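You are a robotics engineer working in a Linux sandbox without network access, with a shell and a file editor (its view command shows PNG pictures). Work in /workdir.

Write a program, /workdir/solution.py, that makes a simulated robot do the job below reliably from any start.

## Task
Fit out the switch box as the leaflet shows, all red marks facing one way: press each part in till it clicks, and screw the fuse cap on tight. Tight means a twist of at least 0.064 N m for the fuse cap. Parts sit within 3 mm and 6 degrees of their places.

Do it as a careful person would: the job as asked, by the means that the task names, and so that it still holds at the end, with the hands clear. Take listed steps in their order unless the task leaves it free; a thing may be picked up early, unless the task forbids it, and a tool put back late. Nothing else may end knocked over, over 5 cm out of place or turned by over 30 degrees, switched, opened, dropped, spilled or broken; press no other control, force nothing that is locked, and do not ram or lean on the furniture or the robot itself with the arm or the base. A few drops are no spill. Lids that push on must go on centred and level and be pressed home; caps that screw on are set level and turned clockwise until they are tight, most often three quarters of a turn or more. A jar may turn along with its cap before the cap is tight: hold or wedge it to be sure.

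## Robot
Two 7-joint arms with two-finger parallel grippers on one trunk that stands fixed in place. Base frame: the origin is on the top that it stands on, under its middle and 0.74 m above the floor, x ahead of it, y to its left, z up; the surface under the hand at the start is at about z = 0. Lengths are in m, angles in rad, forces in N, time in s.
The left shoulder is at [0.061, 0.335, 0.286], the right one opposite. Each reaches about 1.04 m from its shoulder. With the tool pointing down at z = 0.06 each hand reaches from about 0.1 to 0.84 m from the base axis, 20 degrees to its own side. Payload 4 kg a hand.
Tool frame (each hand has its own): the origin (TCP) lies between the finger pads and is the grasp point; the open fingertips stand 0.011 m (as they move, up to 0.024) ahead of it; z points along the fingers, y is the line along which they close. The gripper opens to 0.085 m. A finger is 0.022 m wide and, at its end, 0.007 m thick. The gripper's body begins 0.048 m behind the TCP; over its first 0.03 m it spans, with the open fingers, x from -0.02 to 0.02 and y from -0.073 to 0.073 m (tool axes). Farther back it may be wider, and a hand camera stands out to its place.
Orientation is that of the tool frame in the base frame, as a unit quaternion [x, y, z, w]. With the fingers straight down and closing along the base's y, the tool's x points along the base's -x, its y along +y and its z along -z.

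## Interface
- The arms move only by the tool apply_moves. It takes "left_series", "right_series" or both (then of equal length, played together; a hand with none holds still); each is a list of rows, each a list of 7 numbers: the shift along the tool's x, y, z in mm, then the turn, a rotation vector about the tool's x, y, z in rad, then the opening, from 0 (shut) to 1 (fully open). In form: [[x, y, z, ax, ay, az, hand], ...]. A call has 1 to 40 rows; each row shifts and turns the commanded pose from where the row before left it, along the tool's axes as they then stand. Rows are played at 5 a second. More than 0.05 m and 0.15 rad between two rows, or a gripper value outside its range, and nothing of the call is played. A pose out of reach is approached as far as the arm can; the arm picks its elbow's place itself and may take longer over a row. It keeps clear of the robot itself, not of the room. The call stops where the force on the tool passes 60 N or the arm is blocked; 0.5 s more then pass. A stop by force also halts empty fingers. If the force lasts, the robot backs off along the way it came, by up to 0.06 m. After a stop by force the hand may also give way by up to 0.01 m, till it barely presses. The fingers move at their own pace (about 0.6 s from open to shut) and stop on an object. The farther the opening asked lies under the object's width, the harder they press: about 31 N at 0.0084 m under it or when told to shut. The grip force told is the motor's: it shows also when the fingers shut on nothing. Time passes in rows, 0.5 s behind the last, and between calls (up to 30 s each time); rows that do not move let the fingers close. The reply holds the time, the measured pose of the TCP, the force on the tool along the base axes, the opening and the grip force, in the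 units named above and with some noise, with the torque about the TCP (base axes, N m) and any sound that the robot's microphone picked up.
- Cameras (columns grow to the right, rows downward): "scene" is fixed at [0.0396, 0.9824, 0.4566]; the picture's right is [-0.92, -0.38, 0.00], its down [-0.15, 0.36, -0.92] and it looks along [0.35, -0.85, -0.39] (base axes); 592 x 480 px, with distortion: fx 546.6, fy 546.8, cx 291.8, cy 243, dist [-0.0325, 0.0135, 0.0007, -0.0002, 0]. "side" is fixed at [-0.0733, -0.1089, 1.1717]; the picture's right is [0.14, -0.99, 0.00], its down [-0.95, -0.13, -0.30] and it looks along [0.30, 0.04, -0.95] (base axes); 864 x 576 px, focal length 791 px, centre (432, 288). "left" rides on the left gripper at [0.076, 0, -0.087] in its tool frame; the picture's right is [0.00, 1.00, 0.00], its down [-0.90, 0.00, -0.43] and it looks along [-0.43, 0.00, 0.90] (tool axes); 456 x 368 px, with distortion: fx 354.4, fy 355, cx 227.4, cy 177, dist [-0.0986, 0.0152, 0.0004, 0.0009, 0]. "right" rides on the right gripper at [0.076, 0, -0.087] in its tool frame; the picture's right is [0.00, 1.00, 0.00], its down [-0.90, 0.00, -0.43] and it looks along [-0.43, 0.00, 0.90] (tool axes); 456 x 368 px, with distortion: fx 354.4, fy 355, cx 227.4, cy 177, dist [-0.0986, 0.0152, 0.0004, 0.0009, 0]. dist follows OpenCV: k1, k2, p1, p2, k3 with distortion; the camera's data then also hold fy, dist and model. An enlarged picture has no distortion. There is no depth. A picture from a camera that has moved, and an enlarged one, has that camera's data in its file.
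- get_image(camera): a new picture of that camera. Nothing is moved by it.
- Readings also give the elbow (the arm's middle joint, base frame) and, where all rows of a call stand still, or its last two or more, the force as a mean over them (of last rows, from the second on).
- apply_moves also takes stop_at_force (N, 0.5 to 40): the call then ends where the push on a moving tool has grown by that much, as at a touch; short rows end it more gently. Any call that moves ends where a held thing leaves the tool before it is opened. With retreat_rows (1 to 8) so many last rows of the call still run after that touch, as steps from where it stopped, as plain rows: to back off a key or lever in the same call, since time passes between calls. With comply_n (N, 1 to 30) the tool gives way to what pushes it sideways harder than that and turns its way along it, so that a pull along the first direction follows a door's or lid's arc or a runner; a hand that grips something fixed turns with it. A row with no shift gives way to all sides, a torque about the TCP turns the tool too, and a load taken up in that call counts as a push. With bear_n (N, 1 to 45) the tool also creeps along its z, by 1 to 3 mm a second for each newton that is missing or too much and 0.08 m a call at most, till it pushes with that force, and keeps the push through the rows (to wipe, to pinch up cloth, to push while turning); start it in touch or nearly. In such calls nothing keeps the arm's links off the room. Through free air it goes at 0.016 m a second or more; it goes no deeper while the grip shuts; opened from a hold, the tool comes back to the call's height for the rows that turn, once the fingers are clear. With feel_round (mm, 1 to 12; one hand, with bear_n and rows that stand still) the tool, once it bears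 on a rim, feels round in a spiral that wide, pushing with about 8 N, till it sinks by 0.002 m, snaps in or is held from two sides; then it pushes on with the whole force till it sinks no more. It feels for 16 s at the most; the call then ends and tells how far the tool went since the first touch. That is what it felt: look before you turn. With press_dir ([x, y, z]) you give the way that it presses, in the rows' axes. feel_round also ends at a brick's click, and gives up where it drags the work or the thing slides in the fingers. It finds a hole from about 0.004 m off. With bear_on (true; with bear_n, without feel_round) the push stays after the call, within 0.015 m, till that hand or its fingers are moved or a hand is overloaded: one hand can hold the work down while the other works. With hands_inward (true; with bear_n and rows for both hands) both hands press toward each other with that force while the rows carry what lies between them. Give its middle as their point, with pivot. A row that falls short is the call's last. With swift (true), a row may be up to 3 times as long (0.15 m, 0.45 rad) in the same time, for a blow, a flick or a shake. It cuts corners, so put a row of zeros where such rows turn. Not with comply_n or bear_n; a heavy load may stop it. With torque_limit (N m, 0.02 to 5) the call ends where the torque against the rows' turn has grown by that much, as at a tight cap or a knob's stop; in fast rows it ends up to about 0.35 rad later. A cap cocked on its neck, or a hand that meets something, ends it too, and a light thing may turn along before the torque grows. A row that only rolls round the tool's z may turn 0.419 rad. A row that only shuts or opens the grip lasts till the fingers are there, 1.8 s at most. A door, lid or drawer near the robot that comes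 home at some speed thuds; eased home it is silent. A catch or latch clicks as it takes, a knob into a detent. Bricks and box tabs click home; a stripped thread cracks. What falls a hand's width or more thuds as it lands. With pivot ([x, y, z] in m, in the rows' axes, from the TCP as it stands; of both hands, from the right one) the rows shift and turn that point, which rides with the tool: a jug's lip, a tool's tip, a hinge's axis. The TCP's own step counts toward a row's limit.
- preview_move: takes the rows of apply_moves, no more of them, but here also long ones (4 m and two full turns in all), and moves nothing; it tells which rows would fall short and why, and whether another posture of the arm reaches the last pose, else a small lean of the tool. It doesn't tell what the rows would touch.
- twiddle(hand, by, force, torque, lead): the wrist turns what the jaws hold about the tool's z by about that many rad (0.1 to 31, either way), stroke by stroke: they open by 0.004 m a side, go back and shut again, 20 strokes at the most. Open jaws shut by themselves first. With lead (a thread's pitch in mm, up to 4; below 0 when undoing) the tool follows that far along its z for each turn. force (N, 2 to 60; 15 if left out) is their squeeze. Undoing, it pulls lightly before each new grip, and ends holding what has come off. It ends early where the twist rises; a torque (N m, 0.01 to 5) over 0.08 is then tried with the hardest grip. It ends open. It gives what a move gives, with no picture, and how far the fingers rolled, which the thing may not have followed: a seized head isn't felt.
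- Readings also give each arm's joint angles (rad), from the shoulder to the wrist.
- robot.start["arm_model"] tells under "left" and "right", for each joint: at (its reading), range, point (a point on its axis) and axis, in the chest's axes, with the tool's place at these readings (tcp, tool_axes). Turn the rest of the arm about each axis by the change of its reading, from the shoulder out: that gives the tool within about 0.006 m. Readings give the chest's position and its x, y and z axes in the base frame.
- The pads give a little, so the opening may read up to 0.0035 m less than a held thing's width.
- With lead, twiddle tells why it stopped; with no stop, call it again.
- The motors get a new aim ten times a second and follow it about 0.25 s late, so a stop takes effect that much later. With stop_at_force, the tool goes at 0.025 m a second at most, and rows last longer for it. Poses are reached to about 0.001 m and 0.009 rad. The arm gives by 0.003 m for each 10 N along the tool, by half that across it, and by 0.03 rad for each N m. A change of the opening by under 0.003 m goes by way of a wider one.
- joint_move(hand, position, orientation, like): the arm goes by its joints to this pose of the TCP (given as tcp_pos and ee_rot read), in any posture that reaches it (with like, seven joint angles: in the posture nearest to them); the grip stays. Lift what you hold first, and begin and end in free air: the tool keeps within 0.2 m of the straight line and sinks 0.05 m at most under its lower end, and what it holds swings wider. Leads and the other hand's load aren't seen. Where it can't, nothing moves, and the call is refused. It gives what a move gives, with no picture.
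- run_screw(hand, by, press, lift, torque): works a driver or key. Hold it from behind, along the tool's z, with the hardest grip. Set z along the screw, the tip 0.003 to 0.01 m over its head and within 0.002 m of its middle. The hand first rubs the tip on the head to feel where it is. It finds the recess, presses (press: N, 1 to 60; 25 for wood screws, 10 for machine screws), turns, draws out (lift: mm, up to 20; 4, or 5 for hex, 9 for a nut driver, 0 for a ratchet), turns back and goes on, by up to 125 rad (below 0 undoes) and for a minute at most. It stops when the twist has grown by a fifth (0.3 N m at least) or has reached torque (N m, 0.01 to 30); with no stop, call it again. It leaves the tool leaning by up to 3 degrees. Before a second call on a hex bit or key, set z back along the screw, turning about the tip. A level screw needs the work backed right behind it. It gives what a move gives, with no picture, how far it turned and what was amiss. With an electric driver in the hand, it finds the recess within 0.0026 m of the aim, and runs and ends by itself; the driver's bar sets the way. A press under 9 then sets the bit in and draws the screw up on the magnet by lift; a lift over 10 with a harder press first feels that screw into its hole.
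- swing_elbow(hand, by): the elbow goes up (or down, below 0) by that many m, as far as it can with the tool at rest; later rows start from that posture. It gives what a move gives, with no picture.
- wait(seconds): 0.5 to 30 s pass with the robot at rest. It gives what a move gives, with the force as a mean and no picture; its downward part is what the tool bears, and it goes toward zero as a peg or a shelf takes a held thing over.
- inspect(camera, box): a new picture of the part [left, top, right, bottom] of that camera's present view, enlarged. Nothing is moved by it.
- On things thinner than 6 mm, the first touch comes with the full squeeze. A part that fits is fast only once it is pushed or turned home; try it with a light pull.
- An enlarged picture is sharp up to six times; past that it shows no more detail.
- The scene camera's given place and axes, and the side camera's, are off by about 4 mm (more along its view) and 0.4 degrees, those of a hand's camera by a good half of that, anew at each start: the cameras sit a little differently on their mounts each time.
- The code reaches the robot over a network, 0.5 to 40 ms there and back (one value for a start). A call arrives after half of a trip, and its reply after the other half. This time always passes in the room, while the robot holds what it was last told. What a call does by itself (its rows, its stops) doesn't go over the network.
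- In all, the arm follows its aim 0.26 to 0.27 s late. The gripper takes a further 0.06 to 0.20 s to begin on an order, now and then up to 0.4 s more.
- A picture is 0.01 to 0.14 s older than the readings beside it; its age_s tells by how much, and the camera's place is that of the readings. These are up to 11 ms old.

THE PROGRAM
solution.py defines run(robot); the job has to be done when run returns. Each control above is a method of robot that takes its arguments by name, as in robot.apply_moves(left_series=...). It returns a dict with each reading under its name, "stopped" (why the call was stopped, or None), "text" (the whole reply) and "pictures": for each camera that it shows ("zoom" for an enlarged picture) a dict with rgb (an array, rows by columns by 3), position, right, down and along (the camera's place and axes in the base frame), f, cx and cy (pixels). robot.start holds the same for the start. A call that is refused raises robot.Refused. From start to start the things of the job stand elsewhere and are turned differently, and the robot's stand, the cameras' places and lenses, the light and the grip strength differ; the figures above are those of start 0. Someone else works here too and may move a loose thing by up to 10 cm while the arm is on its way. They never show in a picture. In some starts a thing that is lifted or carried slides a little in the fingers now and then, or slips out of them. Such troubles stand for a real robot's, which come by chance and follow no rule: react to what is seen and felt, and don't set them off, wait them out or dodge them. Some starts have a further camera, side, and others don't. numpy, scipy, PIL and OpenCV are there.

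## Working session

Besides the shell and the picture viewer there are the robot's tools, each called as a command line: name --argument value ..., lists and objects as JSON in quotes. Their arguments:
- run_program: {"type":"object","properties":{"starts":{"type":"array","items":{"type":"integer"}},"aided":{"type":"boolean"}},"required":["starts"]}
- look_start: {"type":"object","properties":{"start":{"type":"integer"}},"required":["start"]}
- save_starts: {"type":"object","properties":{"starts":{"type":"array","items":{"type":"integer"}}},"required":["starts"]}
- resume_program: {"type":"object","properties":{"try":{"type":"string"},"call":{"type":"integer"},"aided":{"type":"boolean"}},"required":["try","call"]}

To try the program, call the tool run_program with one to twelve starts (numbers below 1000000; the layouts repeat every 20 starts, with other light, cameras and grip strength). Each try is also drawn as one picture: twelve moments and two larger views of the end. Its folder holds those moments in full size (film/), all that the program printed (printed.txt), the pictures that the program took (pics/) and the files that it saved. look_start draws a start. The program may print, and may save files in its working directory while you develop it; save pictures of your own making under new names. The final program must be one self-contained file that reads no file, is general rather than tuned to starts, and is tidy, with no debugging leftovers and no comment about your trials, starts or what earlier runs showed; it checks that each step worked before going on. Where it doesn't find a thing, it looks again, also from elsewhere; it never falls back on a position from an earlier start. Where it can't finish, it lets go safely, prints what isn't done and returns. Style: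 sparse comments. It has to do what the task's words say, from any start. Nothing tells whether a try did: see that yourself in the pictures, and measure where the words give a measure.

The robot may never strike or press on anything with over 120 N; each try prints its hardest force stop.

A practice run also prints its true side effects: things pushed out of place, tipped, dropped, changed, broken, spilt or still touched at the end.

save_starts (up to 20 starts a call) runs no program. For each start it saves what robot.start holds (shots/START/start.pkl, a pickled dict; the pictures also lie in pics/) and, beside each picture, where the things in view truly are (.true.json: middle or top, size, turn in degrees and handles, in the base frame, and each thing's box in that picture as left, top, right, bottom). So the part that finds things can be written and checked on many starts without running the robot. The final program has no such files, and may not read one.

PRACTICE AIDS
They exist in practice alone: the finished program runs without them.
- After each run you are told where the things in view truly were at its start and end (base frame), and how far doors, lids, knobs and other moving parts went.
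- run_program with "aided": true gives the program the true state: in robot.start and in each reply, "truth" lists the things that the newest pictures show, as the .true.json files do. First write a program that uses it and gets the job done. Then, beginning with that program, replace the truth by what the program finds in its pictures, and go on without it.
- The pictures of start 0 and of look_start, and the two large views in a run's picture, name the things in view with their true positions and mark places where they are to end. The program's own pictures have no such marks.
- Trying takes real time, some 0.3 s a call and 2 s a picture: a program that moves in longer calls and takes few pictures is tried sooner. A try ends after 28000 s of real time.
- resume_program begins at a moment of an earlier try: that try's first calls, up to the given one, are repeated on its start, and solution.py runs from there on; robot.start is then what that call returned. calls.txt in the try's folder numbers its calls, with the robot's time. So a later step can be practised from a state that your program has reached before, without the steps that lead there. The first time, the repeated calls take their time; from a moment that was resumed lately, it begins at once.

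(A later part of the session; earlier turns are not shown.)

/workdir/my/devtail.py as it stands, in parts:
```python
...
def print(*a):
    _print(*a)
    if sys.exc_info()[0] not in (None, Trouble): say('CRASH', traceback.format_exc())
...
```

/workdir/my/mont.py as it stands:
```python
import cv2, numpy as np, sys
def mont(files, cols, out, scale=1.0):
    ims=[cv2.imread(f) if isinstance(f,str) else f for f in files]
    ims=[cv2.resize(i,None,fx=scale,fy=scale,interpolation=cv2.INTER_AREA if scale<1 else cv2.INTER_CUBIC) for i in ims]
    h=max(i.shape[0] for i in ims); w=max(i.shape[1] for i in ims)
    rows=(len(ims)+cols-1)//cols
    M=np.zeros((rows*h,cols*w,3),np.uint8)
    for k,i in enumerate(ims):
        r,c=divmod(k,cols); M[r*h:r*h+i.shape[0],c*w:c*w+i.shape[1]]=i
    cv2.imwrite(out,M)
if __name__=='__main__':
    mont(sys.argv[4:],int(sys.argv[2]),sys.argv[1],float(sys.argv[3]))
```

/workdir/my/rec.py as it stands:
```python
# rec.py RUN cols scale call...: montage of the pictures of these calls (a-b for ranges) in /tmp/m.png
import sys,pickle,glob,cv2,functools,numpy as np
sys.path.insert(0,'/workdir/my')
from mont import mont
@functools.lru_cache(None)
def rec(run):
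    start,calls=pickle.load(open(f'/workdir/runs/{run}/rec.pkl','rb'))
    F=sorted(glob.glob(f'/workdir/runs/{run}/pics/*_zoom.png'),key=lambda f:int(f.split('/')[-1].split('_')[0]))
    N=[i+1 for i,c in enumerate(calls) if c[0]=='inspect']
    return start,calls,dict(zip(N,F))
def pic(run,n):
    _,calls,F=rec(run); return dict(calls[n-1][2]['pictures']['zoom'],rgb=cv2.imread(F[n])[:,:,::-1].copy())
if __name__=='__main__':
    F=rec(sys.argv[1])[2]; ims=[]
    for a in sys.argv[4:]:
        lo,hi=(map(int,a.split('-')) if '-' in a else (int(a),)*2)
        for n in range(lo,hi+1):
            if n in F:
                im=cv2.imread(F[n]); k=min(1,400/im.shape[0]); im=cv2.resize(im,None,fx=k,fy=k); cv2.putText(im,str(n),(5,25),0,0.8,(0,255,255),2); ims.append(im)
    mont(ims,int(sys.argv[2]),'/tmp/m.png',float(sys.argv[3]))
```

run_program --starts '[110,111,112,113,114,115,116,117,118,119]'

```text
start 110: the program ran to its end; ended at 1149 s after 617 calls; force stops 0; side effects: none; picture: runs/037_start110/film.png
truly, at the start (base frame, m): cartridge fuse middle [0.276, -0.335, 0.02], turned -90.0 degrees; switch box middle [0.246, 0.001, 0.021], turned -178.0 degrees; pilot lamp module middle [0.346, 0.23, 0.021], turned 177.0 degrees; narrow switch module middle [0.202, 0.134, 0.017], turned 72.0 degrees; three-pin socket module middle [0.151, 0.203, 0.015], turned 66.0 degrees; fan regulator module middle [0.438, 0.455, 0.025], turned 141.0 degrees; fuse holder module middle [0.359, 0.413, 0.022], turned 16.0 degrees; narrow switch module middle [0.262, 0.241, 0.021], turned -39.0 degrees; two-pin socket module middle [0.461, 0.126, 0.015], turned -32.0 degrees; wide switch module middle [0.402, 0.222, 0.021], turned 112.0 degrees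; trim frame middle [0.386, -0.23, 0.016], turned -90.0 degrees; trim frame middle [0.471, -0.23, 0.016], turned -90.0 degrees; regulator knob middle [0.48, -0.092, 0.009], turned 28.0 degrees; fuse cap middle [0.535, -0.472, 0.01], turned -127.0 degrees; three-pin adaptor middle [0.318, -0.328, 0.028], turned -168.0 degrees; plug-in night lamp middle [0.451, -0.027, 0.031], turned 60.0 degrees
truly, at the end (base frame, m): switch box middle [0.246, 0.001, 0.021], turned -178.0 degrees; pilot lamp module middle [0.31, -0.031, 0.041], turned -179.0 degrees; narrow switch module middle [0.285, -0.031, 0.041], turned -179.0 degrees; three-pin socket module middle [0.247, -0.033, 0.039], turned -179.0 degrees; fan regulator module middle [0.197, -0.034, 0.045], turned -178.0 degrees; fuse holder module middle [0.307, 0.053, 0.042], turned 2.0 degrees; narrow switch module middle [0.282, 0.052, 0.041], turned -179.0 degrees; two-pin socket module middle [0.245, 0.051, 0.039], turned 2.0 degrees; wide switch module middle [0.195, 0.05, 0.041], turned -179.0 degrees; trim frame middle [0.247, -0.033, 0.047], turned -178.0 degrees; trim frame middle [0.245, 0.051, 0.047], turned -179.0 degrees; regulator knob middle [0.197, -0.034, 0.063], turned -179.0 degrees; fuse cap middle [0.307, 0.053, 0.064], turned -40.0 degrees; three-pin adaptor middle [0.247, -0.033, 0.063], turned -179.0 degrees; plug-in night lamp middle [0.245, 0.051, 0.069], turned 2.0 degrees; blue parts tray middle [0.371, -0.27, 0.012], turned -90.0 degrees
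The switch box is fitted out.
 617 1149.4 end cpu 90 rss 575 /workdir/runs/037_start110

start 111: the program ran to its end; ended at 931 s after 508 calls; force stops 0; side effects: none; picture: runs/037_start111/film.png
truly, at the start (base frame, m): cartridge fuse middle [0.261, -0.47, 0.02], turned -87.0 degrees; switch box middle [0.403, -0.078, 0.021], turned -92.0 degrees; pilot lamp module middle [0.114, 0.194, 0.017], turned 84.0 degrees; narrow switch module middle [0.13, 0.261, 0.017], turned 106.0 degrees; three-pin socket module middle [0.45, 0.216, 0.019], turned 66.0 degrees; fan regulator module middle [0.247, 0.327, 0.025], turned 23.0 degrees; fuse holder module middle [0.422, 0.142, 0.022], turned 0.0 degrees; narrow switch module middle [0.13, 0.422, 0.017], turned 69.0 degrees; two-pin socket module middle [0.231, 0.026, 0.015], turned 140.0 degrees; wide switch module middle [0.275, 0.227, 0.021], turned 71.0 degrees; trim frame middle [0.365, -0.359, 0.016], turned -87.0 degrees; trim frame middle [0.45, -0.354, 0.016], turned -87.0 degrees; regulator knob middle [0.57, -0.552, 0.009], turned 49.0 degrees; fuse cap middle [0.289, -0.51, 0.014], turned -59.0 degrees; three-pin adaptor middle [0.47, -0.499, 0.028], turned -89.0 degrees; plug-in night lamp middle [0.235, -0.09, 0.031], turned 115.0 degrees
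truly, at the end (base frame, m): cartridge fuse middle [0.355, -0.013, 0.052], turned -3.0 degrees; switch box middle [0.404, -0.078, 0.021], turned -92.0 degrees; pilot lamp module middle [0.44, -0.016, 0.041], turned 88.0 degrees; narrow switch module middle [0.439, -0.041, 0.041], turned -92.0 degrees; three-pin socket module middle [0.438, -0.079, 0.039], turned -92.0 degrees; fan regulator module middle [0.436, -0.129, 0.045], turned -93.0 degrees; fuse holder module middle [0.356, -0.013, 0.042], turned 88.0 degrees; narrow switch module middle [0.355, -0.038, 0.041], turned -92.0 degrees; two-pin socket module middle [0.354, -0.076, 0.039], turned 88.0 degrees; wide switch module middle [0.352, -0.126, 0.041], turned -92.0 degrees; trim frame middle [0.438, -0.079, 0.047], turned 88.0 degrees; trim frame middle [0.354, -0.076, 0.047], turned 88.0 degrees; regulator knob middle [0.436, -0.129, 0.063], turned -92.0 degrees; fuse cap middle [0.355, -0.013, 0.065], turned 24.0 degrees; three-pin adaptor middle [0.438, -0.079, 0.062], turned -92.0 degrees; plug-in night lamp middle [0.354, -0.075, 0.069], turned 88.0 degrees
The switch box is fitted out.
 508  931.4 end cpu 76 rss 375 /workdir/runs/037_start111

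start 112: the program ran to its end; ended at 851 s after 501 calls; force stops 0; side effects: none; picture: runs/037_start112/film.png
truly, at the start (base frame, m): cartridge fuse middle [0.276, -0.335, 0.02], turned -90.0 degrees; switch box middle [0.411, 0.059, 0.021], turned -95.0 degrees; pilot lamp module middle [0.501, 0.415, 0.021], turned 127.0 degrees; narrow switch module middle [0.377, 0.573, 0.017], turned 73.0 degrees; three-pin socket module middle [0.569, 0.328, 0.015], turned 90.0 degrees; fan regulator module middle [0.416, 0.399, 0.025], turned -149.0 degrees; fuse holder module middle [0.392, 0.219, 0.022], turned -164.0 degrees; narrow switch module middle [0.309, 0.319, 0.021], turned -53.0 degrees; two-pin socket module middle [0.252, 0.118, 0.015], turned 80.0 degrees; wide switch module middle [0.282, 0.385, 0.021], turned 19.0 degrees; trim frame middle [0.386, -0.23, 0.016], turned -90.0 degrees; trim frame middle [0.471, -0.23, 0.016], turned -90.0 degrees; regulator knob middle [0.278, -0.457, 0.009], turned -34.0 degrees; fuse cap middle [0.319, -0.23, 0.014], turned 170.0 degrees; three-pin adaptor middle [0.089, -0.227, 0.024], turned -94.0 degrees; plug-in night lamp middle [0.23, 0.047, 0.031], turned -92.0 degrees
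truly, at the end (base frame, m): cartridge fuse middle [0.367, 0.126, 0.052], turned -147.0 degrees; switch box middle [0.411, 0.059, 0.021], turned -95.0 degrees; pilot lamp module middle [0.45, 0.118, 0.041], turned 84.0 degrees; narrow switch module middle [0.448, 0.093, 0.042], turned -96.0 degrees; three-pin socket module middle [0.444, 0.056, 0.039], turned -96.0 degrees; fan regulator module middle [0.44, 0.006, 0.045], turned -95.0 degrees; fuse holder module middle [0.367, 0.126, 0.042], turned -95.0 degrees; narrow switch module middle [0.364, 0.101, 0.042], turned -96.0 degrees; two-pin socket module middle [0.361, 0.064, 0.039], turned 85.0 degrees; wide switch module middle [0.356, 0.014, 0.041], turned -96.0 degrees; trim frame middle [0.444, 0.056, 0.047], turned -96.0 degrees; trim frame middle [0.361, 0.064, 0.047], turned -96.0 degrees; regulator knob middle [0.44, 0.006, 0.063], turned -96.0 degrees; fuse cap middle [0.367, 0.126, 0.064], turned -120.0 degrees; three-pin adaptor middle [0.444, 0.056, 0.062], turned -96.0 degrees; plug-in night lamp middle [0.361, 0.064, 0.069], turned -95.0 degrees
Trying again: the three-pin socket did not come up in the grip.
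Trying again: the wide switch slipped out of the fingers.
The switch box is fitted out.
 501  851.0 end cpu 60 rss 359 /workdir/runs/037_start112

start 113: the program ran to its end; ended at 905 s after 495 calls; force stops 0; side effects: none; picture: runs/037_start113/film.png
truly, at the start (base frame, m): cartridge fuse middle [0.276, -0.335, 0.02], turned -90.0 degrees; switch box middle [0.326, 0.037, 0.021], turned 25.0 degrees; pilot lamp module middle [0.378, 0.342, 0.021], turned 10.0 degrees; narrow switch module middle [0.27, 0.271, 0.021], turned -81.0 degrees; three-pin socket module middle [0.502, 0.351, 0.019], turned -92.0 degrees; fan regulator module middle [0.463, 0.445, 0.025], turned -65.0 degrees; fuse holder module middle [0.398, 0.278, 0.022], turned 19.0 degrees; narrow switch module middle [0.143, 0.43, 0.017], turned -39.0 degrees; two-pin socket module middle [0.277, 0.364, 0.019], turned -156.0 degrees; wide switch module middle [0.384, 0.214, 0.021], turned -88.0 degrees; trim frame middle [0.386, -0.23, 0.016], turned -90.0 degrees; trim frame middle [0.471, -0.23, 0.016], turned -90.0 degrees; regulator knob middle [0.585, -0.238, 0.009], turned -115.0 degrees; fuse cap middle [0.281, -0.468, 0.01], turned 33.0 degrees; three-pin adaptor middle [0.213, -0.394, 0.026], turned 98.0 degrees; plug-in night lamp middle [0.49, -0.103, 0.031], turned 175.0 degrees
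truly, at the end (base frame, m): cartridge fuse middle [0.289, -0.035, 0.052], turned 143.0 degrees; switch box middle [0.325, 0.037, 0.021], turned 25.0 degrees; pilot lamp module middle [0.255, 0.041, 0.041], turned 24.0 degrees; narrow switch module middle [0.277, 0.052, 0.041], turned 25.0 degrees; three-pin socket module middle [0.311, 0.067, 0.039], turned 25.0 degrees; fan regulator module middle [0.357, 0.088, 0.045], turned 24.0 degrees; fuse holder module middle [0.29, -0.035, 0.042], turned 25.0 degrees; narrow switch module middle [0.312, -0.025, 0.042], turned 24.0 degrees; two-pin socket module middle [0.346, -0.009, 0.039], turned -155.0 degrees; wide switch module middle [0.392, 0.012, 0.041], turned 25.0 degrees; trim frame middle [0.311, 0.067, 0.047], turned 24.0 degrees; trim frame middle [0.346, -0.009, 0.047], turned 24.0 degrees; regulator knob middle [0.357, 0.088, 0.063], turned 24.0 degrees; fuse cap middle [0.289, -0.035, 0.065], turned 113.0 degrees; three-pin adaptor middle [0.311, 0.067, 0.062], turned 25.0 degrees; plug-in night lamp middle [0.347, -0.009, 0.069], turned -155.0 degrees
The switch box is fitted out.
 495  904.8 end cpu 68 rss 553 /workdir/runs/037_start113

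start 114: the program ran to its end; ended at 821 s after 478 calls; force stops 0; side effects: none; picture: runs/037_start114/film.png
truly, at the start (base frame, m): cartridge fuse middle [0.255, -0.32, 0.02], turned -88.0 degrees; switch box middle [0.399, 0.047, 0.021], turned -91.0 degrees; pilot lamp module middle [0.179, 0.079, 0.017], turned -169.0 degrees; narrow switch module middle [0.487, 0.459, 0.021], turned 162.0 degrees; three-pin socket module middle [0.472, 0.373, 0.019], turned -49.0 degrees; fan regulator module middle [0.373, 0.264, 0.025], turned -10.0 degrees; fuse holder module middle [0.278, 0.131, 0.018], turned 165.0 degrees; narrow switch module middle [0.116, 0.118, 0.017], turned -114.0 degrees; two-pin socket module middle [0.451, 0.267, 0.019], turned 108.0 degrees; wide switch module middle [0.265, 0.329, 0.021], turned 159.0 degrees; trim frame middle [0.361, -0.211, 0.016], turned -88.0 degrees; trim frame middle [0.446, -0.208, 0.016], turned -88.0 degrees; regulator knob middle [0.53, -0.472, 0.009], turned -154.0 degrees; fuse cap middle [0.21, -0.349, 0.014], turned -94.0 degrees; three-pin adaptor middle [0.17, -0.193, 0.024], turned 14.0 degrees; plug-in night lamp middle [0.234, -0.086, 0.031], turned 155.0 degrees
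truly, at the end (base frame, m): cartridge fuse middle [0.352, 0.112, 0.052], turned -62.0 degrees; switch box middle [0.399, 0.048, 0.021], turned -92.0 degrees; pilot lamp module middle [0.435, 0.109, 0.041], turned 88.0 degrees; narrow switch module middle [0.434, 0.084, 0.041], turned -92.0 degrees; three-pin socket module middle [0.433, 0.047, 0.039], turned -92.0 degrees; fan regulator module middle [0.432, -0.003, 0.045], turned -92.0 degrees; fuse holder module middle [0.352, 0.112, 0.042], turned 88.0 degrees; narrow switch module middle [0.35, 0.087, 0.042], turned -92.0 degrees; two-pin socket module middle [0.349, 0.049, 0.039], turned 88.0 degrees; wide switch module middle [0.348, -0.001, 0.041], turned -92.0 degrees; trim frame middle [0.433, 0.047, 0.047], turned -92.0 degrees; trim frame middle [0.349, 0.049, 0.047], turned -92.0 degrees; regulator knob middle [0.432, -0.003, 0.063], turned -91.0 degrees; fuse cap middle [0.352, 0.112, 0.064], turned -61.0 degrees; three-pin adaptor middle [0.433, 0.047, 0.063], turned -92.0 degrees; plug-in night lamp middle [0.349, 0.049, 0.07], turned -92.0 degrees
Trying again: the frame slipped out of the fingers.
The switch box is fitted out.
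 478  820.6 end cpu 43 rss 369 /workdir/runs/037_start114

start 115: the program ran to its end; ended at 957 s after 571 calls; force stops 0; side effects: none; picture: runs/037_start115/film.png
truly, at the start (base frame, m): cartridge fuse middle [0.256, -0.397, 0.02], turned -90.0 degrees; switch box middle [0.348, -0.056, 0.021], turned 3.0 degrees; pilot lamp module middle [0.438, 0.199, 0.021], turned -174.0 degrees; narrow switch module middle [0.563, 0.237, 0.012], turned -2.0 degrees; three-pin socket module middle [0.459, 0.339, 0.019], turned -56.0 degrees; fan regulator module middle [0.363, 0.412, 0.025], turned -21.0 degrees; fuse holder module middle [0.326, 0.274, 0.022], turned 89.0 degrees; narrow switch module middle [0.371, 0.079, 0.017], turned 65.0 degrees; two-pin socket module middle [0.18, 0.407, 0.015], turned -162.0 degrees; wide switch module middle [0.247, 0.27, 0.021], turned -78.0 degrees; trim frame middle [0.366, -0.292, 0.016], turned -90.0 degrees; trim frame middle [0.451, -0.292, 0.016], turned -90.0 degrees; regulator knob middle [0.305, -0.439, 0.013], turned -65.0 degrees; fuse cap middle [0.551, -0.295, 0.01], turned -92.0 degrees; three-pin adaptor middle [0.174, -0.229, 0.024], turned -57.0 degrees; plug-in night lamp middle [0.176, 0.018, 0.031], turned -68.0 degrees
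truly, at the end (base frame, m): cartridge fuse middle [0.256, -0.397, 0.02], turned -90.0 degrees; switch box middle [0.347, -0.056, 0.021], turned 3.0 degrees; pilot lamp module middle [0.283, -0.026, 0.041], turned -177.0 degrees; narrow switch module middle [0.564, 0.331, 0.012], turned 6.0 degrees; three-pin socket module middle [0.345, -0.022, 0.039], turned 3.0 degrees; fan regulator module middle [0.395, -0.019, 0.045], turned 3.0 degrees; fuse holder module middle [0.288, -0.11, 0.042], turned 3.0 degrees; narrow switch module middle [0.308, -0.025, 0.041], turned 3.0 degrees; two-pin socket module middle [0.18, 0.407, 0.015], turned -162.0 degrees; wide switch module middle [0.247, 0.27, 0.021], turned -78.0 degrees; trim frame middle [0.366, -0.292, 0.016], turned -90.0 degrees; trim frame middle [0.451, -0.292, 0.016], turned -90.0 degrees; regulator knob middle [0.305, -0.439, 0.013], turned -65.0 degrees; fuse cap middle [0.551, -0.295, 0.01], turned -92.0 degrees; three-pin adaptor middle [0.174, -0.229, 0.024], turned -57.0 degrees; plug-in night lamp middle [0.176, 0.018, 0.031], turned -68.0 degrees
Trying again: the fingers did not get round the narrow switch.
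Trying again: the fingers did not get round the narrow switch.
Trying again: the fingers did not get round the narrow switch.
Trying again: the fingers did not get round the narrow switch.
Trying again: the fingers did not get round the narrow switch.
Trying again: the fingers did not get round the narrow switch.
Trying again: the fingers did not get round the narrow switch.
Trying again: the fingers did not get round the narrow switch.
Trying again: the fingers did not get round the narrow switch.
Trying again: the fingers did not get round the narrow switch.
Trying again: the fingers did not get round the narrow switch.
Trying again: the fingers did not get round the narrow switch.
Trying again: the fingers did not get round the narrow switch.
Trying again: the fingers did not get round the narrow switch.
Trying again: the fingers did not get round the narrow switch.
Trying again: the fingers did not get round the narrow switch.
Trying again: the fingers did not get round the narrow switch.
Trying again: the fingers did not get round the narrow switch.
Stopped: too many tries.
Not done: narrow switch, two-pin socket, wide switch, frame, frame, fuse, knob, fuse cap, adaptor, night lamp, tightening the fuse cap.
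 571  956.8 end cpu 234 rss 582 /workdir/runs/037_start115

start 116: the program ran to its end; ended at 870 s after 431 calls; force stops 0; side effects: none; picture: runs/037_start116/film.png
truly, at the start (base frame, m): switch box middle [0.366, 0.037, 0.021], turned 150.0 degrees; pilot lamp module middle [0.441, 0.247, 0.021], turned 51.0 degrees; narrow switch module middle [0.141, 0.302, 0.017], turned -98.0 degrees; three-pin socket module middle [0.493, 0.336, 0.019], turned -65.0 degrees; fan regulator module middle [0.358, 0.463, 0.025], turned 178.0 degrees; fuse holder module middle [0.499, 0.433, 0.022], turned 75.0 degrees; narrow switch module middle [0.345, 0.399, 0.021], turned 175.0 degrees; two-pin socket module middle [0.335, 0.56, 0.015], turned 37.0 degrees; wide switch module middle [0.318, 0.309, 0.021], turned 89.0 degrees; trim frame middle [0.386, -0.23, 0.016], turned -90.0 degrees; trim frame middle [0.471, -0.23, 0.016], turned -90.0 degrees; regulator knob middle [0.594, -0.47, 0.009], turned 117.0 degrees; fuse cap middle [0.314, -0.258, 0.014], turned 1.0 degrees; three-pin adaptor middle [0.476, -0.371, 0.028], turned -131.0 degrees; plug-in night lamp middle [0.476, -0.505, 0.031], turned -155.0 degrees; switch box leaflet middle [0.626, 0.035, 0.133], turned -90.0 degrees
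truly, at the end (base frame, m): switch box middle [0.366, 0.037, 0.021], turned 150.0 degrees; pilot lamp module middle [0.403, -0.024, 0.042], turned -30.0 degrees; narrow switch module middle [0.423, 0.062, 0.041], turned 150.0 degrees; three-pin socket module middle [0.349, 0.008, 0.039], turned 150.0 degrees; fan regulator module middle [0.306, 0.033, 0.045], turned 150.0 degrees; fuse holder module middle [0.445, 0.049, 0.042], turned -30.0 degrees; narrow switch module middle [0.381, -0.011, 0.042], turned 150.0 degrees; two-pin socket module middle [0.391, 0.081, 0.039], turned -30.0 degrees; wide switch module middle [0.348, 0.106, 0.041], turned 150.0 degrees; trim frame middle [0.349, 0.008, 0.047], turned -30.0 degrees; trim frame middle [0.391, 0.081, 0.047], turned -30.0 degrees; regulator knob middle [0.594, -0.47, 0.009], turned 117.0 degrees; fuse cap middle [0.314, -0.258, 0.014], turned 1.0 degrees; three-pin adaptor middle [0.476, -0.371, 0.028], turned -131.0 degrees; plug-in night lamp middle [0.476, -0.505, 0.031], turned -155.0 degrees; blue parts tray middle [0.371, -0.27, 0.012], turned -90.0 degrees
Trying again: no clear way.
Trying again: no clear way.
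Trying again: no clear way.
Trying again: no clear way.
Trying again: no clear way.
Trying again: no clear way.
Trying again: no way to grip the knob.
Trying again: no way to grip the knob.
Trying again: no way to grip the knob.
Trying again: no way to grip the knob.
Trying again: no way to grip the knob.
Trying again: no way to grip the knob.
Trying again: no way to grip the knob.
Trying again: no way to grip the knob.
Trying again: no way to grip the knob.
Trying again: no way to grip the knob.
Trying again: no way to grip the knob.
Trying again: no way to grip the knob.
Trying again: no way to grip the knob.
Trying again: no way to grip the knob.
Stopped: too many tries.
Not done: knob, fuse cap, adaptor, night lamp, tightening the fuse cap.
 431  870.2 end cpu 263 rss 578 /workdir/runs/037_start116

start 117: the program ran to its end; ended at 1408 s after 754 calls; force stops 0; side effects: none; picture: runs/037_start117/film.png
truly, at the start (base frame, m): cartridge fuse middle [0.258, -0.386, 0.02], turned -88.0 degrees; switch box middle [0.41, 0.023, 0.021], turned -86.0 degrees; pilot lamp module middle [0.395, 0.336, 0.021], turned -93.0 degrees; narrow switch module middle [0.336, 0.367, 0.021], turned -176.0 degrees; three-pin socket module middle [0.181, 0.149, 0.015], turned -5.0 degrees; fan regulator module middle [0.581, 0.346, 0.021], turned -21.0 degrees; fuse holder module middle [0.386, 0.269, 0.022], turned 21.0 degrees; narrow switch module middle [0.257, 0.256, 0.021], turned 146.0 degrees; two-pin socket module middle [0.451, 0.432, 0.019], turned 76.0 degrees; wide switch module middle [0.204, 0.052, 0.017], turned -166.0 degrees; trim frame middle [0.363, -0.277, 0.016], turned -88.0 degrees; trim frame middle [0.448, -0.273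, 0.016], turned -88.0 degrees; regulator knob middle [0.253, -0.429, 0.013], turned -93.0 degrees; fuse cap middle [0.406, -0.444, 0.014], turned -70.0 degrees; three-pin adaptor middle [0.254, -0.08, 0.024], turned -23.0 degrees; plug-in night lamp middle [0.352, -0.437, 0.021], turned -56.0 degrees
truly, at the end (base frame, m): cartridge fuse middle [0.356, 0.082, 0.052], turned -26.0 degrees; switch box middle [0.41, 0.023, 0.021], turned -86.0 degrees; pilot lamp module middle [0.439, 0.088, 0.041], turned -86.0 degrees; narrow switch module middle [0.358, 0.057, 0.042], turned -86.0 degrees; three-pin socket module middle [0.444, 0.026, 0.039], turned -86.0 degrees; fan regulator module middle [0.448, -0.024, 0.045], turned -86.0 degrees; fuse holder module middle [0.356, 0.082, 0.042], turned 94.0 degrees; narrow switch module middle [0.442, 0.063, 0.042], turned -86.0 degrees; two-pin socket module middle [0.361, 0.02, 0.039], turned -87.0 degrees; wide switch module middle [0.364, -0.03, 0.041], turned -86.0 degrees; trim frame middle [0.444, 0.026, 0.047], turned -86.0 degrees; trim frame middle [0.361, 0.02, 0.047], turned -86.0 degrees; regulator knob middle [0.448, -0.024, 0.063], turned -86.0 degrees; fuse cap middle [0.356, 0.082, 0.064], turned 83.0 degrees; three-pin adaptor middle [0.444, 0.026, 0.063], turned -86.0 degrees; plug-in night lamp middle [0.361, 0.021, 0.069], turned 93.0 degrees
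Trying again: no fuse holder was found.
The switch box is fitted out.
 754 1408.3 end cpu 218 rss 609 /workdir/runs/037_start117

start 118: the program ran to its end; ended at 552 s after 239 calls; force stops 0; side effects: none; picture: runs/037_start118/film.png
truly, at the start (base frame, m): switch box middle [0.237, -0.251, 0.021], turned 5.0 degrees; pilot lamp module middle [0.217, -0.119, 0.017], turned -75.0 degrees; narrow switch module middle [0.209, 0.28, 0.012], turned -104.0 degrees; three-pin socket module middle [0.378, 0.083, 0.019], turned -51.0 degrees; fan regulator module middle [0.36, 0.185, 0.025], turned 99.0 degrees; fuse holder module middle [0.11, -0.096, 0.018], turned -15.0 degrees; narrow switch module middle [0.312, 0.275, 0.017], turned 25.0 degrees; two-pin socket module middle [0.134, 0.006, 0.015], turned 85.0 degrees; wide switch module middle [0.086, 0.166, 0.017], turned 87.0 degrees; trim frame middle [0.336, -0.48, 0.016], turned -90.0 degrees; trim frame middle [0.421, -0.48, 0.016], turned -90.0 degrees; regulator knob middle [0.276, -0.571, 0.013], turned 167.0 degrees; fuse cap middle [0.199, -0.629, 0.014], turned -34.0 degrees; three-pin adaptor middle [0.262, -0.504, 0.03], turned 157.0 degrees; plug-in night lamp middle [0.332, -0.751, 0.031], turned -172.0 degrees; blue parts tray middle [0.321, -0.52, 0.012], turned -90.0 degrees
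truly, at the end (base frame, m): cartridge fuse middle [0.226, -0.585, 0.02], turned -90.0 degrees; switch box middle [0.237, -0.251, 0.021], turned 5.0 degrees; pilot lamp module middle [0.217, -0.119, 0.017], turned -75.0 degrees; narrow switch module middle [0.209, 0.28, 0.012], turned -104.0 degrees; three-pin socket module middle [0.378, 0.083, 0.019], turned -51.0 degrees; fan regulator module middle [0.36, 0.185, 0.025], turned 99.0 degrees; fuse holder module middle [0.11, -0.096, 0.018], turned -15.0 degrees; narrow switch module middle [0.312, 0.275, 0.017], turned 25.0 degrees; two-pin socket module middle [0.134, 0.006, 0.015], turned 85.0 degrees; wide switch module middle [0.086, 0.166, 0.017], turned 87.0 degrees; trim frame middle [0.336, -0.48, 0.016], turned -90.0 degrees; trim frame middle [0.421, -0.48, 0.016], turned -90.0 degrees; regulator knob middle [0.276, -0.571, 0.013], turned 167.0 degrees; fuse cap middle [0.199, -0.629, 0.014], turned -34.0 degrees; three-pin adaptor middle [0.262, -0.504, 0.03], turned 157.0 degrees; plug-in night lamp middle [0.332, -0.751, 0.031], turned -172.0 degrees
 240  552.1 CRASH Traceback (most recent call last):
  File "solution.py", line 2128, in run
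    try: (resumed if robot.start['t'] > 1 else _run)(REC)
         ~~~~~~~~~~~~~~~~~~~~~~~~~~~~~~~~~~~~~~~~~~~^^^^^
  File "solution.py", line 1994, in run
    stage()
    ~~~~~^^
  File "solution.py", line 1973, in work
    self.persist(self.fit)
    ~~~~~~~~~~~~^^^^^^^^^^
  File "solution.py", line 1962, in persist
    if action(*arguments) is not False:
       ~~~~~~^^^^^^^^^^^^
  File "solution.py", line 2034, in g
    r = f(*a, **k)
  File "solution.py", line 2034, in g
    r = f(*a, **k)
  File "solution.py", line 1936, in fit
    arm = self.fetch(self.todo[0])
  File "solution.py", line 1794, in fetch
    part = self.choose(step.kind)
  File "solution.py", line 1780, in choose
    self.scout.seek(kind)
    ~~~~~~~~~~~~~~~^^^^^^
  File "solution.py", line 2034, in g
    r = f(*a, **k)
  File "solution.py", line 1677, in seek
    self.look_on()
    ~~~~~~~~~~~~^^
  File "solution.py", line 1653, in look_on
    arm = self.visit(part.middle, 0.3 if part.kind == 'frame' else 0.25, eyes=[view.eye for view in part.views])
  File "solution.py", line 2034, in g
    r = f(*a, **k)
  File "solution.py", line 1402, in visit
    room.travel(arm, T)
    ~~~~~~~~~~~^^^^^^^^
  File "solution.py", line 1147, in travel
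    self.move(arm, above)
    ~~~~~~~~~^^^^^^^^^^^^
  File "solution.py", line 1131, in move
    arm.go(stop, q)
    ~~~~~~^^^^^^^^^
  File "solution.py", line 957, in go
    stopped = self.call('joint_move', hand=self.hand, position=T[:3, 3].tolist(), like=q.tolist(),
                        orientation=Rot.from_matrix(T[:3, :3]).as_quat().tolist())
  File "solution.py", line 909, in call
    reply = getattr(self.robot, control)(**arguments)
  File "solution.py", line 2010, in call
    if s.t > STASH.get('progress', 0) + LIMIT: raise TimeUp
                                               ^^^^^^^^^^^^
<run_path>.TimeUp

 240  552.1 end cpu 104 rss 575 /workdir/runs/037_start118

start 119: the program ran to its end; ended at 827 s after 484 calls; force stops 0; side effects: none; picture: runs/037_start119/film.png
truly, at the start (base frame, m): cartridge fuse middle [0.276, -0.335, 0.02], turned -90.0 degrees; switch box middle [0.407, 0.025, 0.021], turned -95.0 degrees; pilot lamp module middle [0.335, 0.361, 0.021], turned -26.0 degrees; narrow switch module middle [0.318, 0.435, 0.021], turned -54.0 degrees; three-pin socket module middle [0.236, 0.1, 0.015], turned -77.0 degrees; fan regulator module middle [0.423, 0.421, 0.025], turned 112.0 degrees; fuse holder module middle [0.556, 0.345, 0.018], turned -123.0 degrees; narrow switch module middle [0.225, 0.358, 0.021], turned -177.0 degrees; two-pin socket module middle [0.452, 0.254, 0.019], turned -179.0 degrees; wide switch module middle [0.295, 0.23, 0.021], turned -28.0 degrees; trim frame middle [0.386, -0.23, 0.016], turned -90.0 degrees; trim frame middle [0.471, -0.23, 0.016], turned -90.0 degrees; regulator knob middle [0.137, -0.242, 0.009], turned 36.0 degrees; fuse cap middle [0.258, -0.408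, 0.014], turned 124.0 degrees; three-pin adaptor middle [0.257, 0.011, 0.024], turned -41.0 degrees; plug-in night lamp middle [0.176, -0.072, 0.031], turned 135.0 degrees
truly, at the end (base frame, m): switch box middle [0.407, 0.025, 0.021], turned -95.0 degrees; pilot lamp module middle [0.446, 0.084, 0.041], turned -96.0 degrees; narrow switch module middle [0.361, 0.067, 0.042], turned -96.0 degrees; three-pin socket module middle [0.441, 0.022, 0.039], turned -95.0 degrees; fan regulator module middle [0.436, -0.028, 0.045], turned -96.0 degrees; fuse holder module middle [0.363, 0.092, 0.042], turned -95.0 degrees; narrow switch module middle [0.444, 0.059, 0.042], turned -96.0 degrees; two-pin socket module middle [0.357, 0.029, 0.039], turned 84.0 degrees; wide switch module middle [0.352, -0.02, 0.041], turned -96.0 degrees; trim frame middle [0.441, 0.022, 0.047], turned -96.0 degrees; trim frame middle [0.357, 0.029, 0.047], turned -96.0 degrees; regulator knob middle [0.436, -0.028, 0.063], turned -95.0 degrees; fuse cap middle [0.363, 0.092, 0.064], turned -153.0 degrees; three-pin adaptor middle [0.441, 0.022, 0.062], turned -95.0 degrees; plug-in night lamp middle [0.357, 0.03, 0.069], turned 84.0 degrees; blue parts tray middle [0.371, -0.27, 0.012], turned -90.0 degrees
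The switch box is fitted out.
 484  827.1 end cpu 52 rss 366 /workdir/runs/037_start119
```

```bash
cd /workdir/my; grep -n "narrow switch" ../runs/037_start115/log.txt | head -12 | cut -c1-150; echo; awk '$1>=225 && $1<=300' ../runs/037_start115/log.txt | cut -c1-210 | head -50
```

```text
34:  67  145.3 see narrow switch mid [562.5 236.7  12.1] yaw -6.5 tilt 84.1 fit 0.93 v1 
38:  71  155.2 see narrow switch mid [563.2 237.5  12.3] yaw 4.9 tilt 82.8 fit 0.67 v1 
39:  71  155.2 see narrow switch mid [562.7 237.3  12. ] yaw 1.0 tilt 84.2 fit 0.73 v2 SURE
40:  71  155.2 examined narrow switch -> [0.1 0.4 0.2] [-0.4  0.   0.8]
71:  96  235.0 see narrow switch mid [370.1  79.1  17. ] yaw 65.6 tilt 0.0 fit 0.63 v1 
73:  98  245.2 see narrow switch mid [370.4  79.2  17. ] yaw 65.2 tilt 0.0 fit 0.92 v1 SURE
74:  98  245.2 examined narrow switch -> [ 0.2 -0.2 -0. ] [-0.  -0.  -0.3]
108: 149  339.4 see narrow switch mid [202.2 415.1  11.9] yaw 107.6 tilt 84.1 fit 0.45 v1 
110: 151  345.2 see narrow switch mid [201.8 415.2  11.9] yaw 108.0 tilt 84.9 fit 0.35 v1 
111: 151  345.2 see narrow switch mid [202.1 414.9  10.6] yaw 108.1 tilt 85.4 fit 0.41 v2 
112: 151  345.2 examined narrow switch -> GONE
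129: 177  386.7 see narrow switch mid [556.4 321.7  26.7] yaw -121.3 tilt 97.5 fit 0.71 v1 

 226  481.6 see pilot lamp mid [437.4 199.1  20.5] yaw 6.0 tilt 0.0 fit 0.93 v1 SURE
 226  481.6 examined pilot lamp -> [-0.8  0.7 -0. ] [ 0.  -0.  -0.3]
 230  486.9    apply l {'stop_at_force': 5} [436.9 199.1  47.4] F [0.1, -0.6, 0.0] gap 0.0654 
 232  489.3    apply l {'stop_at_force': 6} [436.9 199.2  59.3] F [0.6, 0.0, -1.0] gap 0.0453 
 233  490.7 pick True gap 45.3
 235  493.3 box [ 0.  -0.1  0. ] [ 0. -0. -0.] sup 0.95 1153
 237  494.7 box [-0.3  0.4  0. ] [ 0.  0. -0.] sup 0.87 792
 238  495.6 over [-0.4  0.1 25.6] [ 0.1 -0.1 -0. ] true -
 239  497.1    apply l {'stop_at_force': 3} [282.3 -25.3  87.9] F [-0.1, -0.4, 0.4] gap 0.0453 
 240  500.5    apply l {'bear_n': 7} [283.2 -25.7  73. ] F [-0.4, 1.0, 5.7] gap 0.0453 
 241  502.2    apply l {'bear_n': 12} [283.1 -25.9  68.7] F [-0.9, -0.2, 8.0] gap 0.0453 heard: snap
 241  502.2 in True True [ 0.5 -0.4  1.1] [-0.1 -0.1 -0. ]
 242  503.6    apply l {'bear_n': 3} [283.1 -25.8  68.6] F [0.5, -2.3, 0.3] gap 0.0453 
 246  506.8 seated True [-0.2 -0.   0.2] [-0.1 -0.1 -0.5] fit 0.92
 246  506.8 done pilot lamp (-62.5, 42, 24) clicks 1
 246  506.8 == narrow switch
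 248  511.1 visit left [325.7 273.7  22. ] 0.25
 249  511.1 see fuse holder mid [325.5 274.3  22. ] yaw 89.2 tilt 0.0 fit 0.65 v1 
 249  511.1 see fuse holder mid [325.7 273.9  22. ] yaw 89.1 tilt 0.0 fit 0.63 v3 SURE
 249  511.1 examined fuse holder -> [ 0.1 -0.   0. ] [ 0. -0. -0.]
 251  517.6 visit left [549.5 219.1  43.4] 0.25
 252  517.6 see None 
 252  517.6 examined wide switch -> GONE
 254  520.8 visit left [620. 276.   0.] 0.34
 256  520.8 see adaptor mid [570.5 247.7  32.9] yaw -69.4 tilt 107.8 fit 0.56 v1 
 257  520.8 see adaptor mid [557.  269.9  37.4] yaw 83.6 tilt 103.7 fit 0.59 v1 
 260  541.2 visit right [ 620. -404.    0.] 0.34
 262  541.2 see knob mid [ 490.9 -306.5   12.3] yaw 76.5 tilt 0.0 fit 0.03 v1 
 263  547.3 visit right [ 620. -528.    0.] 0.34
 265  547.3 see fuse cap mid [ 497.9 -476.1   34.2] yaw 95.4 tilt 100.2 fit 0.20 v1 
 266  547.3 see fuse cap mid [ 724.9 -576.6   13.2] yaw -114.7 tilt 148.0 fit 0.28 v1 
 267  547.3 see two-pin socket mid [ 602.2 -617.9   34.7] yaw -84.3 tilt 119.9 fit 0.16 v1 
 268  547.3 see fuse holder mid [ 600.6 -636.    28.1] yaw 92.5 tilt 113.5 fit 0.37 v1 
 271  565.9 visit left [620. 256.   0.] 0.34
 273  565.9 see fuse holder mid [625.8 258.1  44. ] yaw -140.5 tilt 136.0 fit 0.55 v1 
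 274  565.9 see fuse holder mid [545.8 305.   19.2] yaw 179.0 tilt 155.5 fit 0.50 v1 
 276  580.8 visit right [ 408. -488.    0.] 0.34
 279  584.9 visit right [ 132. -512.    0.] 0.34
 281  584.9 see two-pin socket mid [ 189.9 -616.9   36.1] yaw 39.8 tilt 115.2 fit 0.16 v1 
 283  590.6 visit left [240. 436.   0.] 0.34
 284  590.6 seek ['wide switch'] 18 parts
 284  590.6 plan direct left cost 0.1 lean 0 goal [307.6 -24.1  23.9]
 286  596.8 see narrow switch mid [370.6  79.4  17. ] yaw 65.1 tilt 0.0 fit 0.90 v1 SURE
 286  596.8 examined narrow switch -> [-0.1  0.1 -0. ] [-0.   0.   0.1]
 288  596.8 see adaptor mid [479.1 -65.9  27.9] yaw -7.9 tilt 18.7 fit 0.10 v1 
 291  603.0    apply l {'stop_at_force': 5} [369.5  78.5  42.8] F [-0.3, -1.3, -0.2] gap 0.0647 
 293  605.3    apply l {'stop_at_force': 6} [370.2  78.8  55.6] F [0.4, -0.3, -0.8] gap 0.045 
 294  606.6 pick True gap 45.0
 296  609.7 box [ 0.3 -0.3 -0. ] [ 0.  0. -0.] sup 0.87 1466
 298  611.1 box [-0.2 -0.   0. ] [-0.   0.  -0.1] sup 0.85 961
```

```bash
cd /workdir/my; grep -n "table" ../runs/037_start116/log.txt | cut -c1-330; sed -n '/== knob/,$p' ../runs/037_start116/log.txt | cut -c1-170 | head -40; echo ======; cut -c1-330 ../runs/037_start118/log.txt | grep -v "visit\|see None" | head -60 | cut -c1-300
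```

```text
11:  40  105.7 table [-200. -596.  744.  856.] | leaflet [ -93.9 -191.7   -0. ] yaw -91.5 tilt 0.0 | box [370.7  43.2  -0.1] yaw 150.0 tilt 0.0 | tray [371.9 339.7  -0.1] yaw 90.6 tilt 0.0 | tray [ 374.3 -272.1   -0.1] yaw 90.1 tilt 0.0 | rack [ 373.  -272.5    3.9] yaw -89.8 tilt 0.0
 387  676.4 == knob
 387  676.4 plan direct None
 387  676.4 plan STAGE right cost 3.0 lean 30 goal [200. -40.   0.]
 388  689.5 TROUBLE no clear way
 388  689.5 == knob
 388  689.5 plan direct None
 388  689.5 plan STAGE right cost 5.2 lean 60 goal [540. -20.   0.]
 388  689.5 TROUBLE no clear way
 388  689.5 == knob
 388  689.5 plan direct None
 388  689.5 plan STAGE right cost 6.2 lean 16 goal [180.  60.   0.]
 388  689.5 TROUBLE no clear way
 388  689.5 == knob
 388  689.5 plan direct None
 388  689.5 plan STAGE right cost 9.4 lean 60 goal [540. -20.   0.]
 388  689.5 TROUBLE no clear way
 388  689.5 == knob
 388  689.5 plan direct None
 388  689.5 plan STAGE right cost 10.2 lean 30 goal [200. -40.   0.]
 388  689.5 TROUBLE no clear way
 388  689.5 == knob
 388  689.5 plan direct None
 388  689.5 plan STAGE right cost 14.2 lean 60 goal [540. -20.   0.]
 388  689.5 TROUBLE no clear way
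 388  689.5 == knob
 388  689.5 plan direct None
 388  689.5 plan STAGE None
 388  689.5 plan STAGE None
 388  689.5 plan STAGE None
 388  689.5 DOUBT [ 596.  -470.8    8.3]
 388  689.5 TROUBLE no way to grip the knob
 388  689.5 == knob
 391  730.5 visit right [ 596. -472.    0.] 0.34
 393  730.5 see knob mid [ 595.4 -471.     8.2] yaw 116.4 tilt 0.0 fit 0.93 v1 SURE
 393  730.5 plan direct None
 393  730.5 plan STAGE None
 393  730.5 plan STAGE None
 393  730.5 plan STAGE None
 393  730.5 DOUBT [ 595.4 -471.     8.2]
 393  730.5 TROUBLE no way to grip the knob
======
  31   74.0 calib right [1.7 0.9 1.7] [ 0.1 -0.2 -0.2] box [ 237.1 -259.4   -0.2] yaw 5.3 tilt 0.0 sup 0.96 gain 1.209 1.2 1.241
  43  110.2 calib left [-1.7 -0.4  4.5] [ 0.2 -0.1  0.4] box [ 236.8 -258.5   -0.2] yaw 4.9 tilt 0.0 sup 0.90 gain 1.191 1.169 1.195
  43  110.2 table [-108. -704.  700.  432.] | leaflet [ 490.  -227.4    0. ] yaw -89.5 tilt 0.0 | box [ 236.8 -258.5   -0.2] yaw 4.9 tilt 0.0 | tray [316.3  89.8  -0.1] yaw 89.9 tilt 0.0 | tray [ 318.6 -520.5   -0. ] yaw 90.0 tilt 0.0 | rack [ 320.3 -523.1    3.9] yaw -89.8 tilt 0.0
  47  121.8 see fuse mid [ 226.  -585.9   19.9] yaw -89.8 tilt 0.0 fit 0.87 v1 SURE
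  47  121.8 examined fuse -> [1.4 0.5 0.1] [ 0. -0. -0.]
  49  121.8 see adaptor mid [ 261.6 -505.2   30.1] yaw 156.6 tilt 9.8 fit 0.77 v1 
  50  121.8 see knob mid [ 275.3 -571.7   12.3] yaw 167.9 tilt 0.0 fit 0.92 v1 SURE
  51  121.8 see fuse cap mid [ 198.4 -629.8   14. ] yaw 9.6 tilt 0.0 fit 0.91 v1 SURE
  53  128.0 see adaptor mid [ 261.3 -504.8   30.1] yaw 156.6 tilt 10.6 fit 0.86 v1 
  53  128.0 see adaptor mid [ 263.3 -505.3   28. ] yaw 154.5 tilt 0.0 fit 0.68 v2 
  53  128.0 examined adaptor -> [-5.8 -1.8 -1.5] [-2.9  9.4 -2.3]
  56  141.6 see adaptor mid [ 260.6 -505.3   30.3] yaw 156.2 tilt 11.3 fit 0.94 v1 
  56  141.6 see adaptor mid [ 261.1 -504.4   29.1] yaw 156.6 tilt 10.9 fit 0.82 v3 SURE
  56  141.6 examined adaptor -> [7.  0.4 1.5] [  0.6 -10.9   2.1]
  59  147.7 see frame mid [ 334.8 -481.3   16. ] yaw -90.0 tilt 0.0 fit 0.84 v1 SURE
  59  147.7 examined frame -> [ 0.2 -0.3  0. ] [ 0.  -0.  -0.2]
  61  147.7 see adaptor mid [ 567.9 -502.5   31.4] yaw 160.5 tilt 158.3 fit 0.11 v1 
  63  150.6 see frame mid [ 419.8 -481.1   16. ] yaw -89.9 tilt 0.0 fit 0.87 v1 SURE
  63  150.6 examined frame -> [ 0.4 -0.3  0.1] [ 0.  -0.  -0.1]
  67  156.2 see two-pin socket mid [133.4   5.4  15. ] yaw 85.1 tilt 0.0 fit 0.86 v1 SURE
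  68  156.2 see pilot lamp mid [ 216.2 -120.1   16.5] yaw 105.5 tilt 0.0 fit 0.88 v1 SURE
  69  156.2 see fuse holder mid [109.5 -97.   18. ] yaw 165.0 tilt 0.0 fit 0.79 v1 SURE
  70  156.2 see narrow switch mid [ 85.8 153.1  17. ] yaw -93.5 tilt 0.0 fit 0.63 v1 
  72  163.4 see wide switch mid [ 86.1 165.3  17. ] yaw 87.6 tilt 0.0 fit 0.92 v1 SURE
  72  163.4 examined narrow switch -> [-12.1  -0.5  -0. ] [  -0.    -0.  -178.8]
  77  169.2 see fan regulator mid [359.2 184.4  24.5] yaw 99.0 tilt 0.0 fit 0.94 v1 SURE
  78  169.2 see three-pin socket mid [377.2  82.4  19. ] yaw -51.0 tilt 0.0 fit 0.89 v1 SURE
  83  178.4 see narrow switch mid [311.8 273.6  17. ] yaw 24.2 tilt 0.0 fit 0.90 v1 SURE
  84  178.4 see narrow switch mid [208.4 279.8  12.8] yaw -112.1 tilt 81.0 fit 0.87 v1 
  86  185.7 see narrow switch mid [208.3 279.9  12.1] yaw -107.2 tilt 86.0 fit 0.89 v1 
  86  185.7 see narrow switch mid [207.8 279.7  10.7] yaw -101.4 tilt 84.6 fit 0.90 v2 SURE
  86  185.7 examined narrow switch -> [-1.  -0.5 -0.5] [ 0.4 -3.6  1.5]
 100  226.3 see adaptor mid [632.6  44.7  26.2] yaw -179.9 tilt 70.6 fit 0.62 v1 
 100  226.3 see narrow switch mid [665.6  67.   27.9] yaw -147.1 tilt 104.0 fit 0.55 v1 
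 103  245.1 see narrow switch mid [622.2  34.5  46.5] yaw -170.7 tilt 65.5 fit 0.12 v1 
 103  245.1 see narrow switch mid [641.5  24.6  29.3] yaw -171.9 tilt 70.2 fit 0.30 v2 
 103  245.1 examined adaptor -> GONE
 132  322.0 see fan regulator mid [359.1 185.   24.5] yaw 98.6 tilt 0.0 fit 0.94 v1 SURE
 132  322.0 examined fan regulator -> [0.6 0.  0. ] [ 0.   0.  -0.4]
 135  326.1 see wide switch mid [ 85.7 166.3  17. ] yaw 86.8 tilt 0.0 fit 0.91 v1 SURE
 135  326.1 examined wide switch -> [1.  0.4 0. ] [-0.  -0.  -0.9]
 137  326.1 see narrow switch mid [161.7 167.1  28.6] yaw 179.8 tilt 116.7 fit 0.30 v1 
 138  326.1 see adaptor mid [112.9 247.6  36.3] yaw 150.8 tilt 26.0 fit 0.10 v1 
 142  339.0 see knob mid [ 275.1 -571.9   12.3] yaw 167.3 tilt 0.0 fit 0.92 v1 SURE
 142  339.0 examined knob -> [0.1 0.2 0. ] [ 0.  -0.  -0.6]
 144  339.0 see pilot lamp mid [ 218.7 -678.5   47.6] yaw 90.1 tilt 156.2 fit 0.30 v1 
 146  344.3 see fuse cap mid [ 197.7 -629.8   14. ] yaw 9.8 tilt 0.0 fit 0.90 v1 SURE
 146  344.3 examined fuse cap -> [-0.7  0.1  0. ] [0.  0.  0.3]
 148  344.3 see fuse cap mid [ 176.7 -660.8   14. ] yaw -36.6 tilt 0.0 fit 0.13 v1 
 151  363.1 see narrow switch mid [207.7 280.   13.2] yaw -120.6 tilt 81.5 fit 0.90 v1 
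 151  363.1 see narrow switch mid [207.6 279.8  10.7] yaw -104.0 tilt 84.6 fit 0.89 v3 SURE
 151  363.1 examined narrow switch -> [ 0.  -0.1  0. ] [ 0.1  0.  -0.3]
 154  369.0 see narrow switch mid [311.7 274.8  17. ] yaw 23.8 tilt 0.0 fit 0.92 v1 SURE
 154  369.0 examined narrow switch -> [0.3 1.1 0. ] [ 0.  -0.  -0.4]
 157  371.6 see three-pin socket mid [377.   83.6  19. ] yaw -51.4 tilt 0.0 fit 0.88 v1 SURE
 157  371.6 examined three-pin socket -> [-1.1  0.6 -0. ] [ 0.  -0.  -0.5]
 160  374.8 see pilot lamp mid [ 215.7 -119.    16.5] yaw 105.1 tilt 0.0 fit 0.88 v1 SURE
 160  374.8 examined pilot lamp -> [ 1.2  0.1 -0. ] [-0.   0.  -0.3]
 162  374.8 see fuse cap mid [213.6 -74.9  11.8] yaw 2.7 tilt 96.0 fit 0.21 v1 
 163  374.8 see knob mid [ 414.1 -248.4    8.2] yaw 147.9 tilt 0.0 fit 0.01 v1 
```

```bash
cd /workdir/runs; for d in 0[23][0-9]_start*; do [ -f $d/log.txt ] || continue; s=${d#*start}; l=$(grep -m1 " table " $d/log.txt | sed 's/.*table//; s/| box.*yaw \(.*\) tilt 0.0 | tray/| tray/' | sed 's/yaw [^|]*//g; s/ *-\?0\.[0-9]* *\]/]/g' | cut -c1-110); [ -n "$l" ] && echo "$((s%20)) $s $l"; done | sort -n -k1,1 -k2,2 -u | awk '{$1=$1};1' | cut -d'|' -f1,2 | paste - - | column -t -s$'\t'
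```

```text
bash: column: command not found
```

```bash
cd /workdir/my; export OMP_NUM_THREADS=1 OPENBLAS_NUM_THREADS=1; python3 - <<'E'
import rec as RC,cv2
from mont import mont
ims=[]
for run in ('037_start116','037_start118'):
    F=RC.rec(run)[2]; N=sorted(F)[:10]; print(N)
    for n in N:
        im=cv2.resize(cv2.imread(F[n]),(300,242)); cv2.putText(im,run[9:]+':'+str(n),(2,16),0,0.6,(0,255,255),2); ims.append(im)
mont(ims,5,'/tmp/m.png',1)
E
```

```text
[4, 6, 8, 10, 12, 14, 16, 18, 20, 22]
[4, 6, 8, 10, 12, 14, 16, 18, 20, 22]
```

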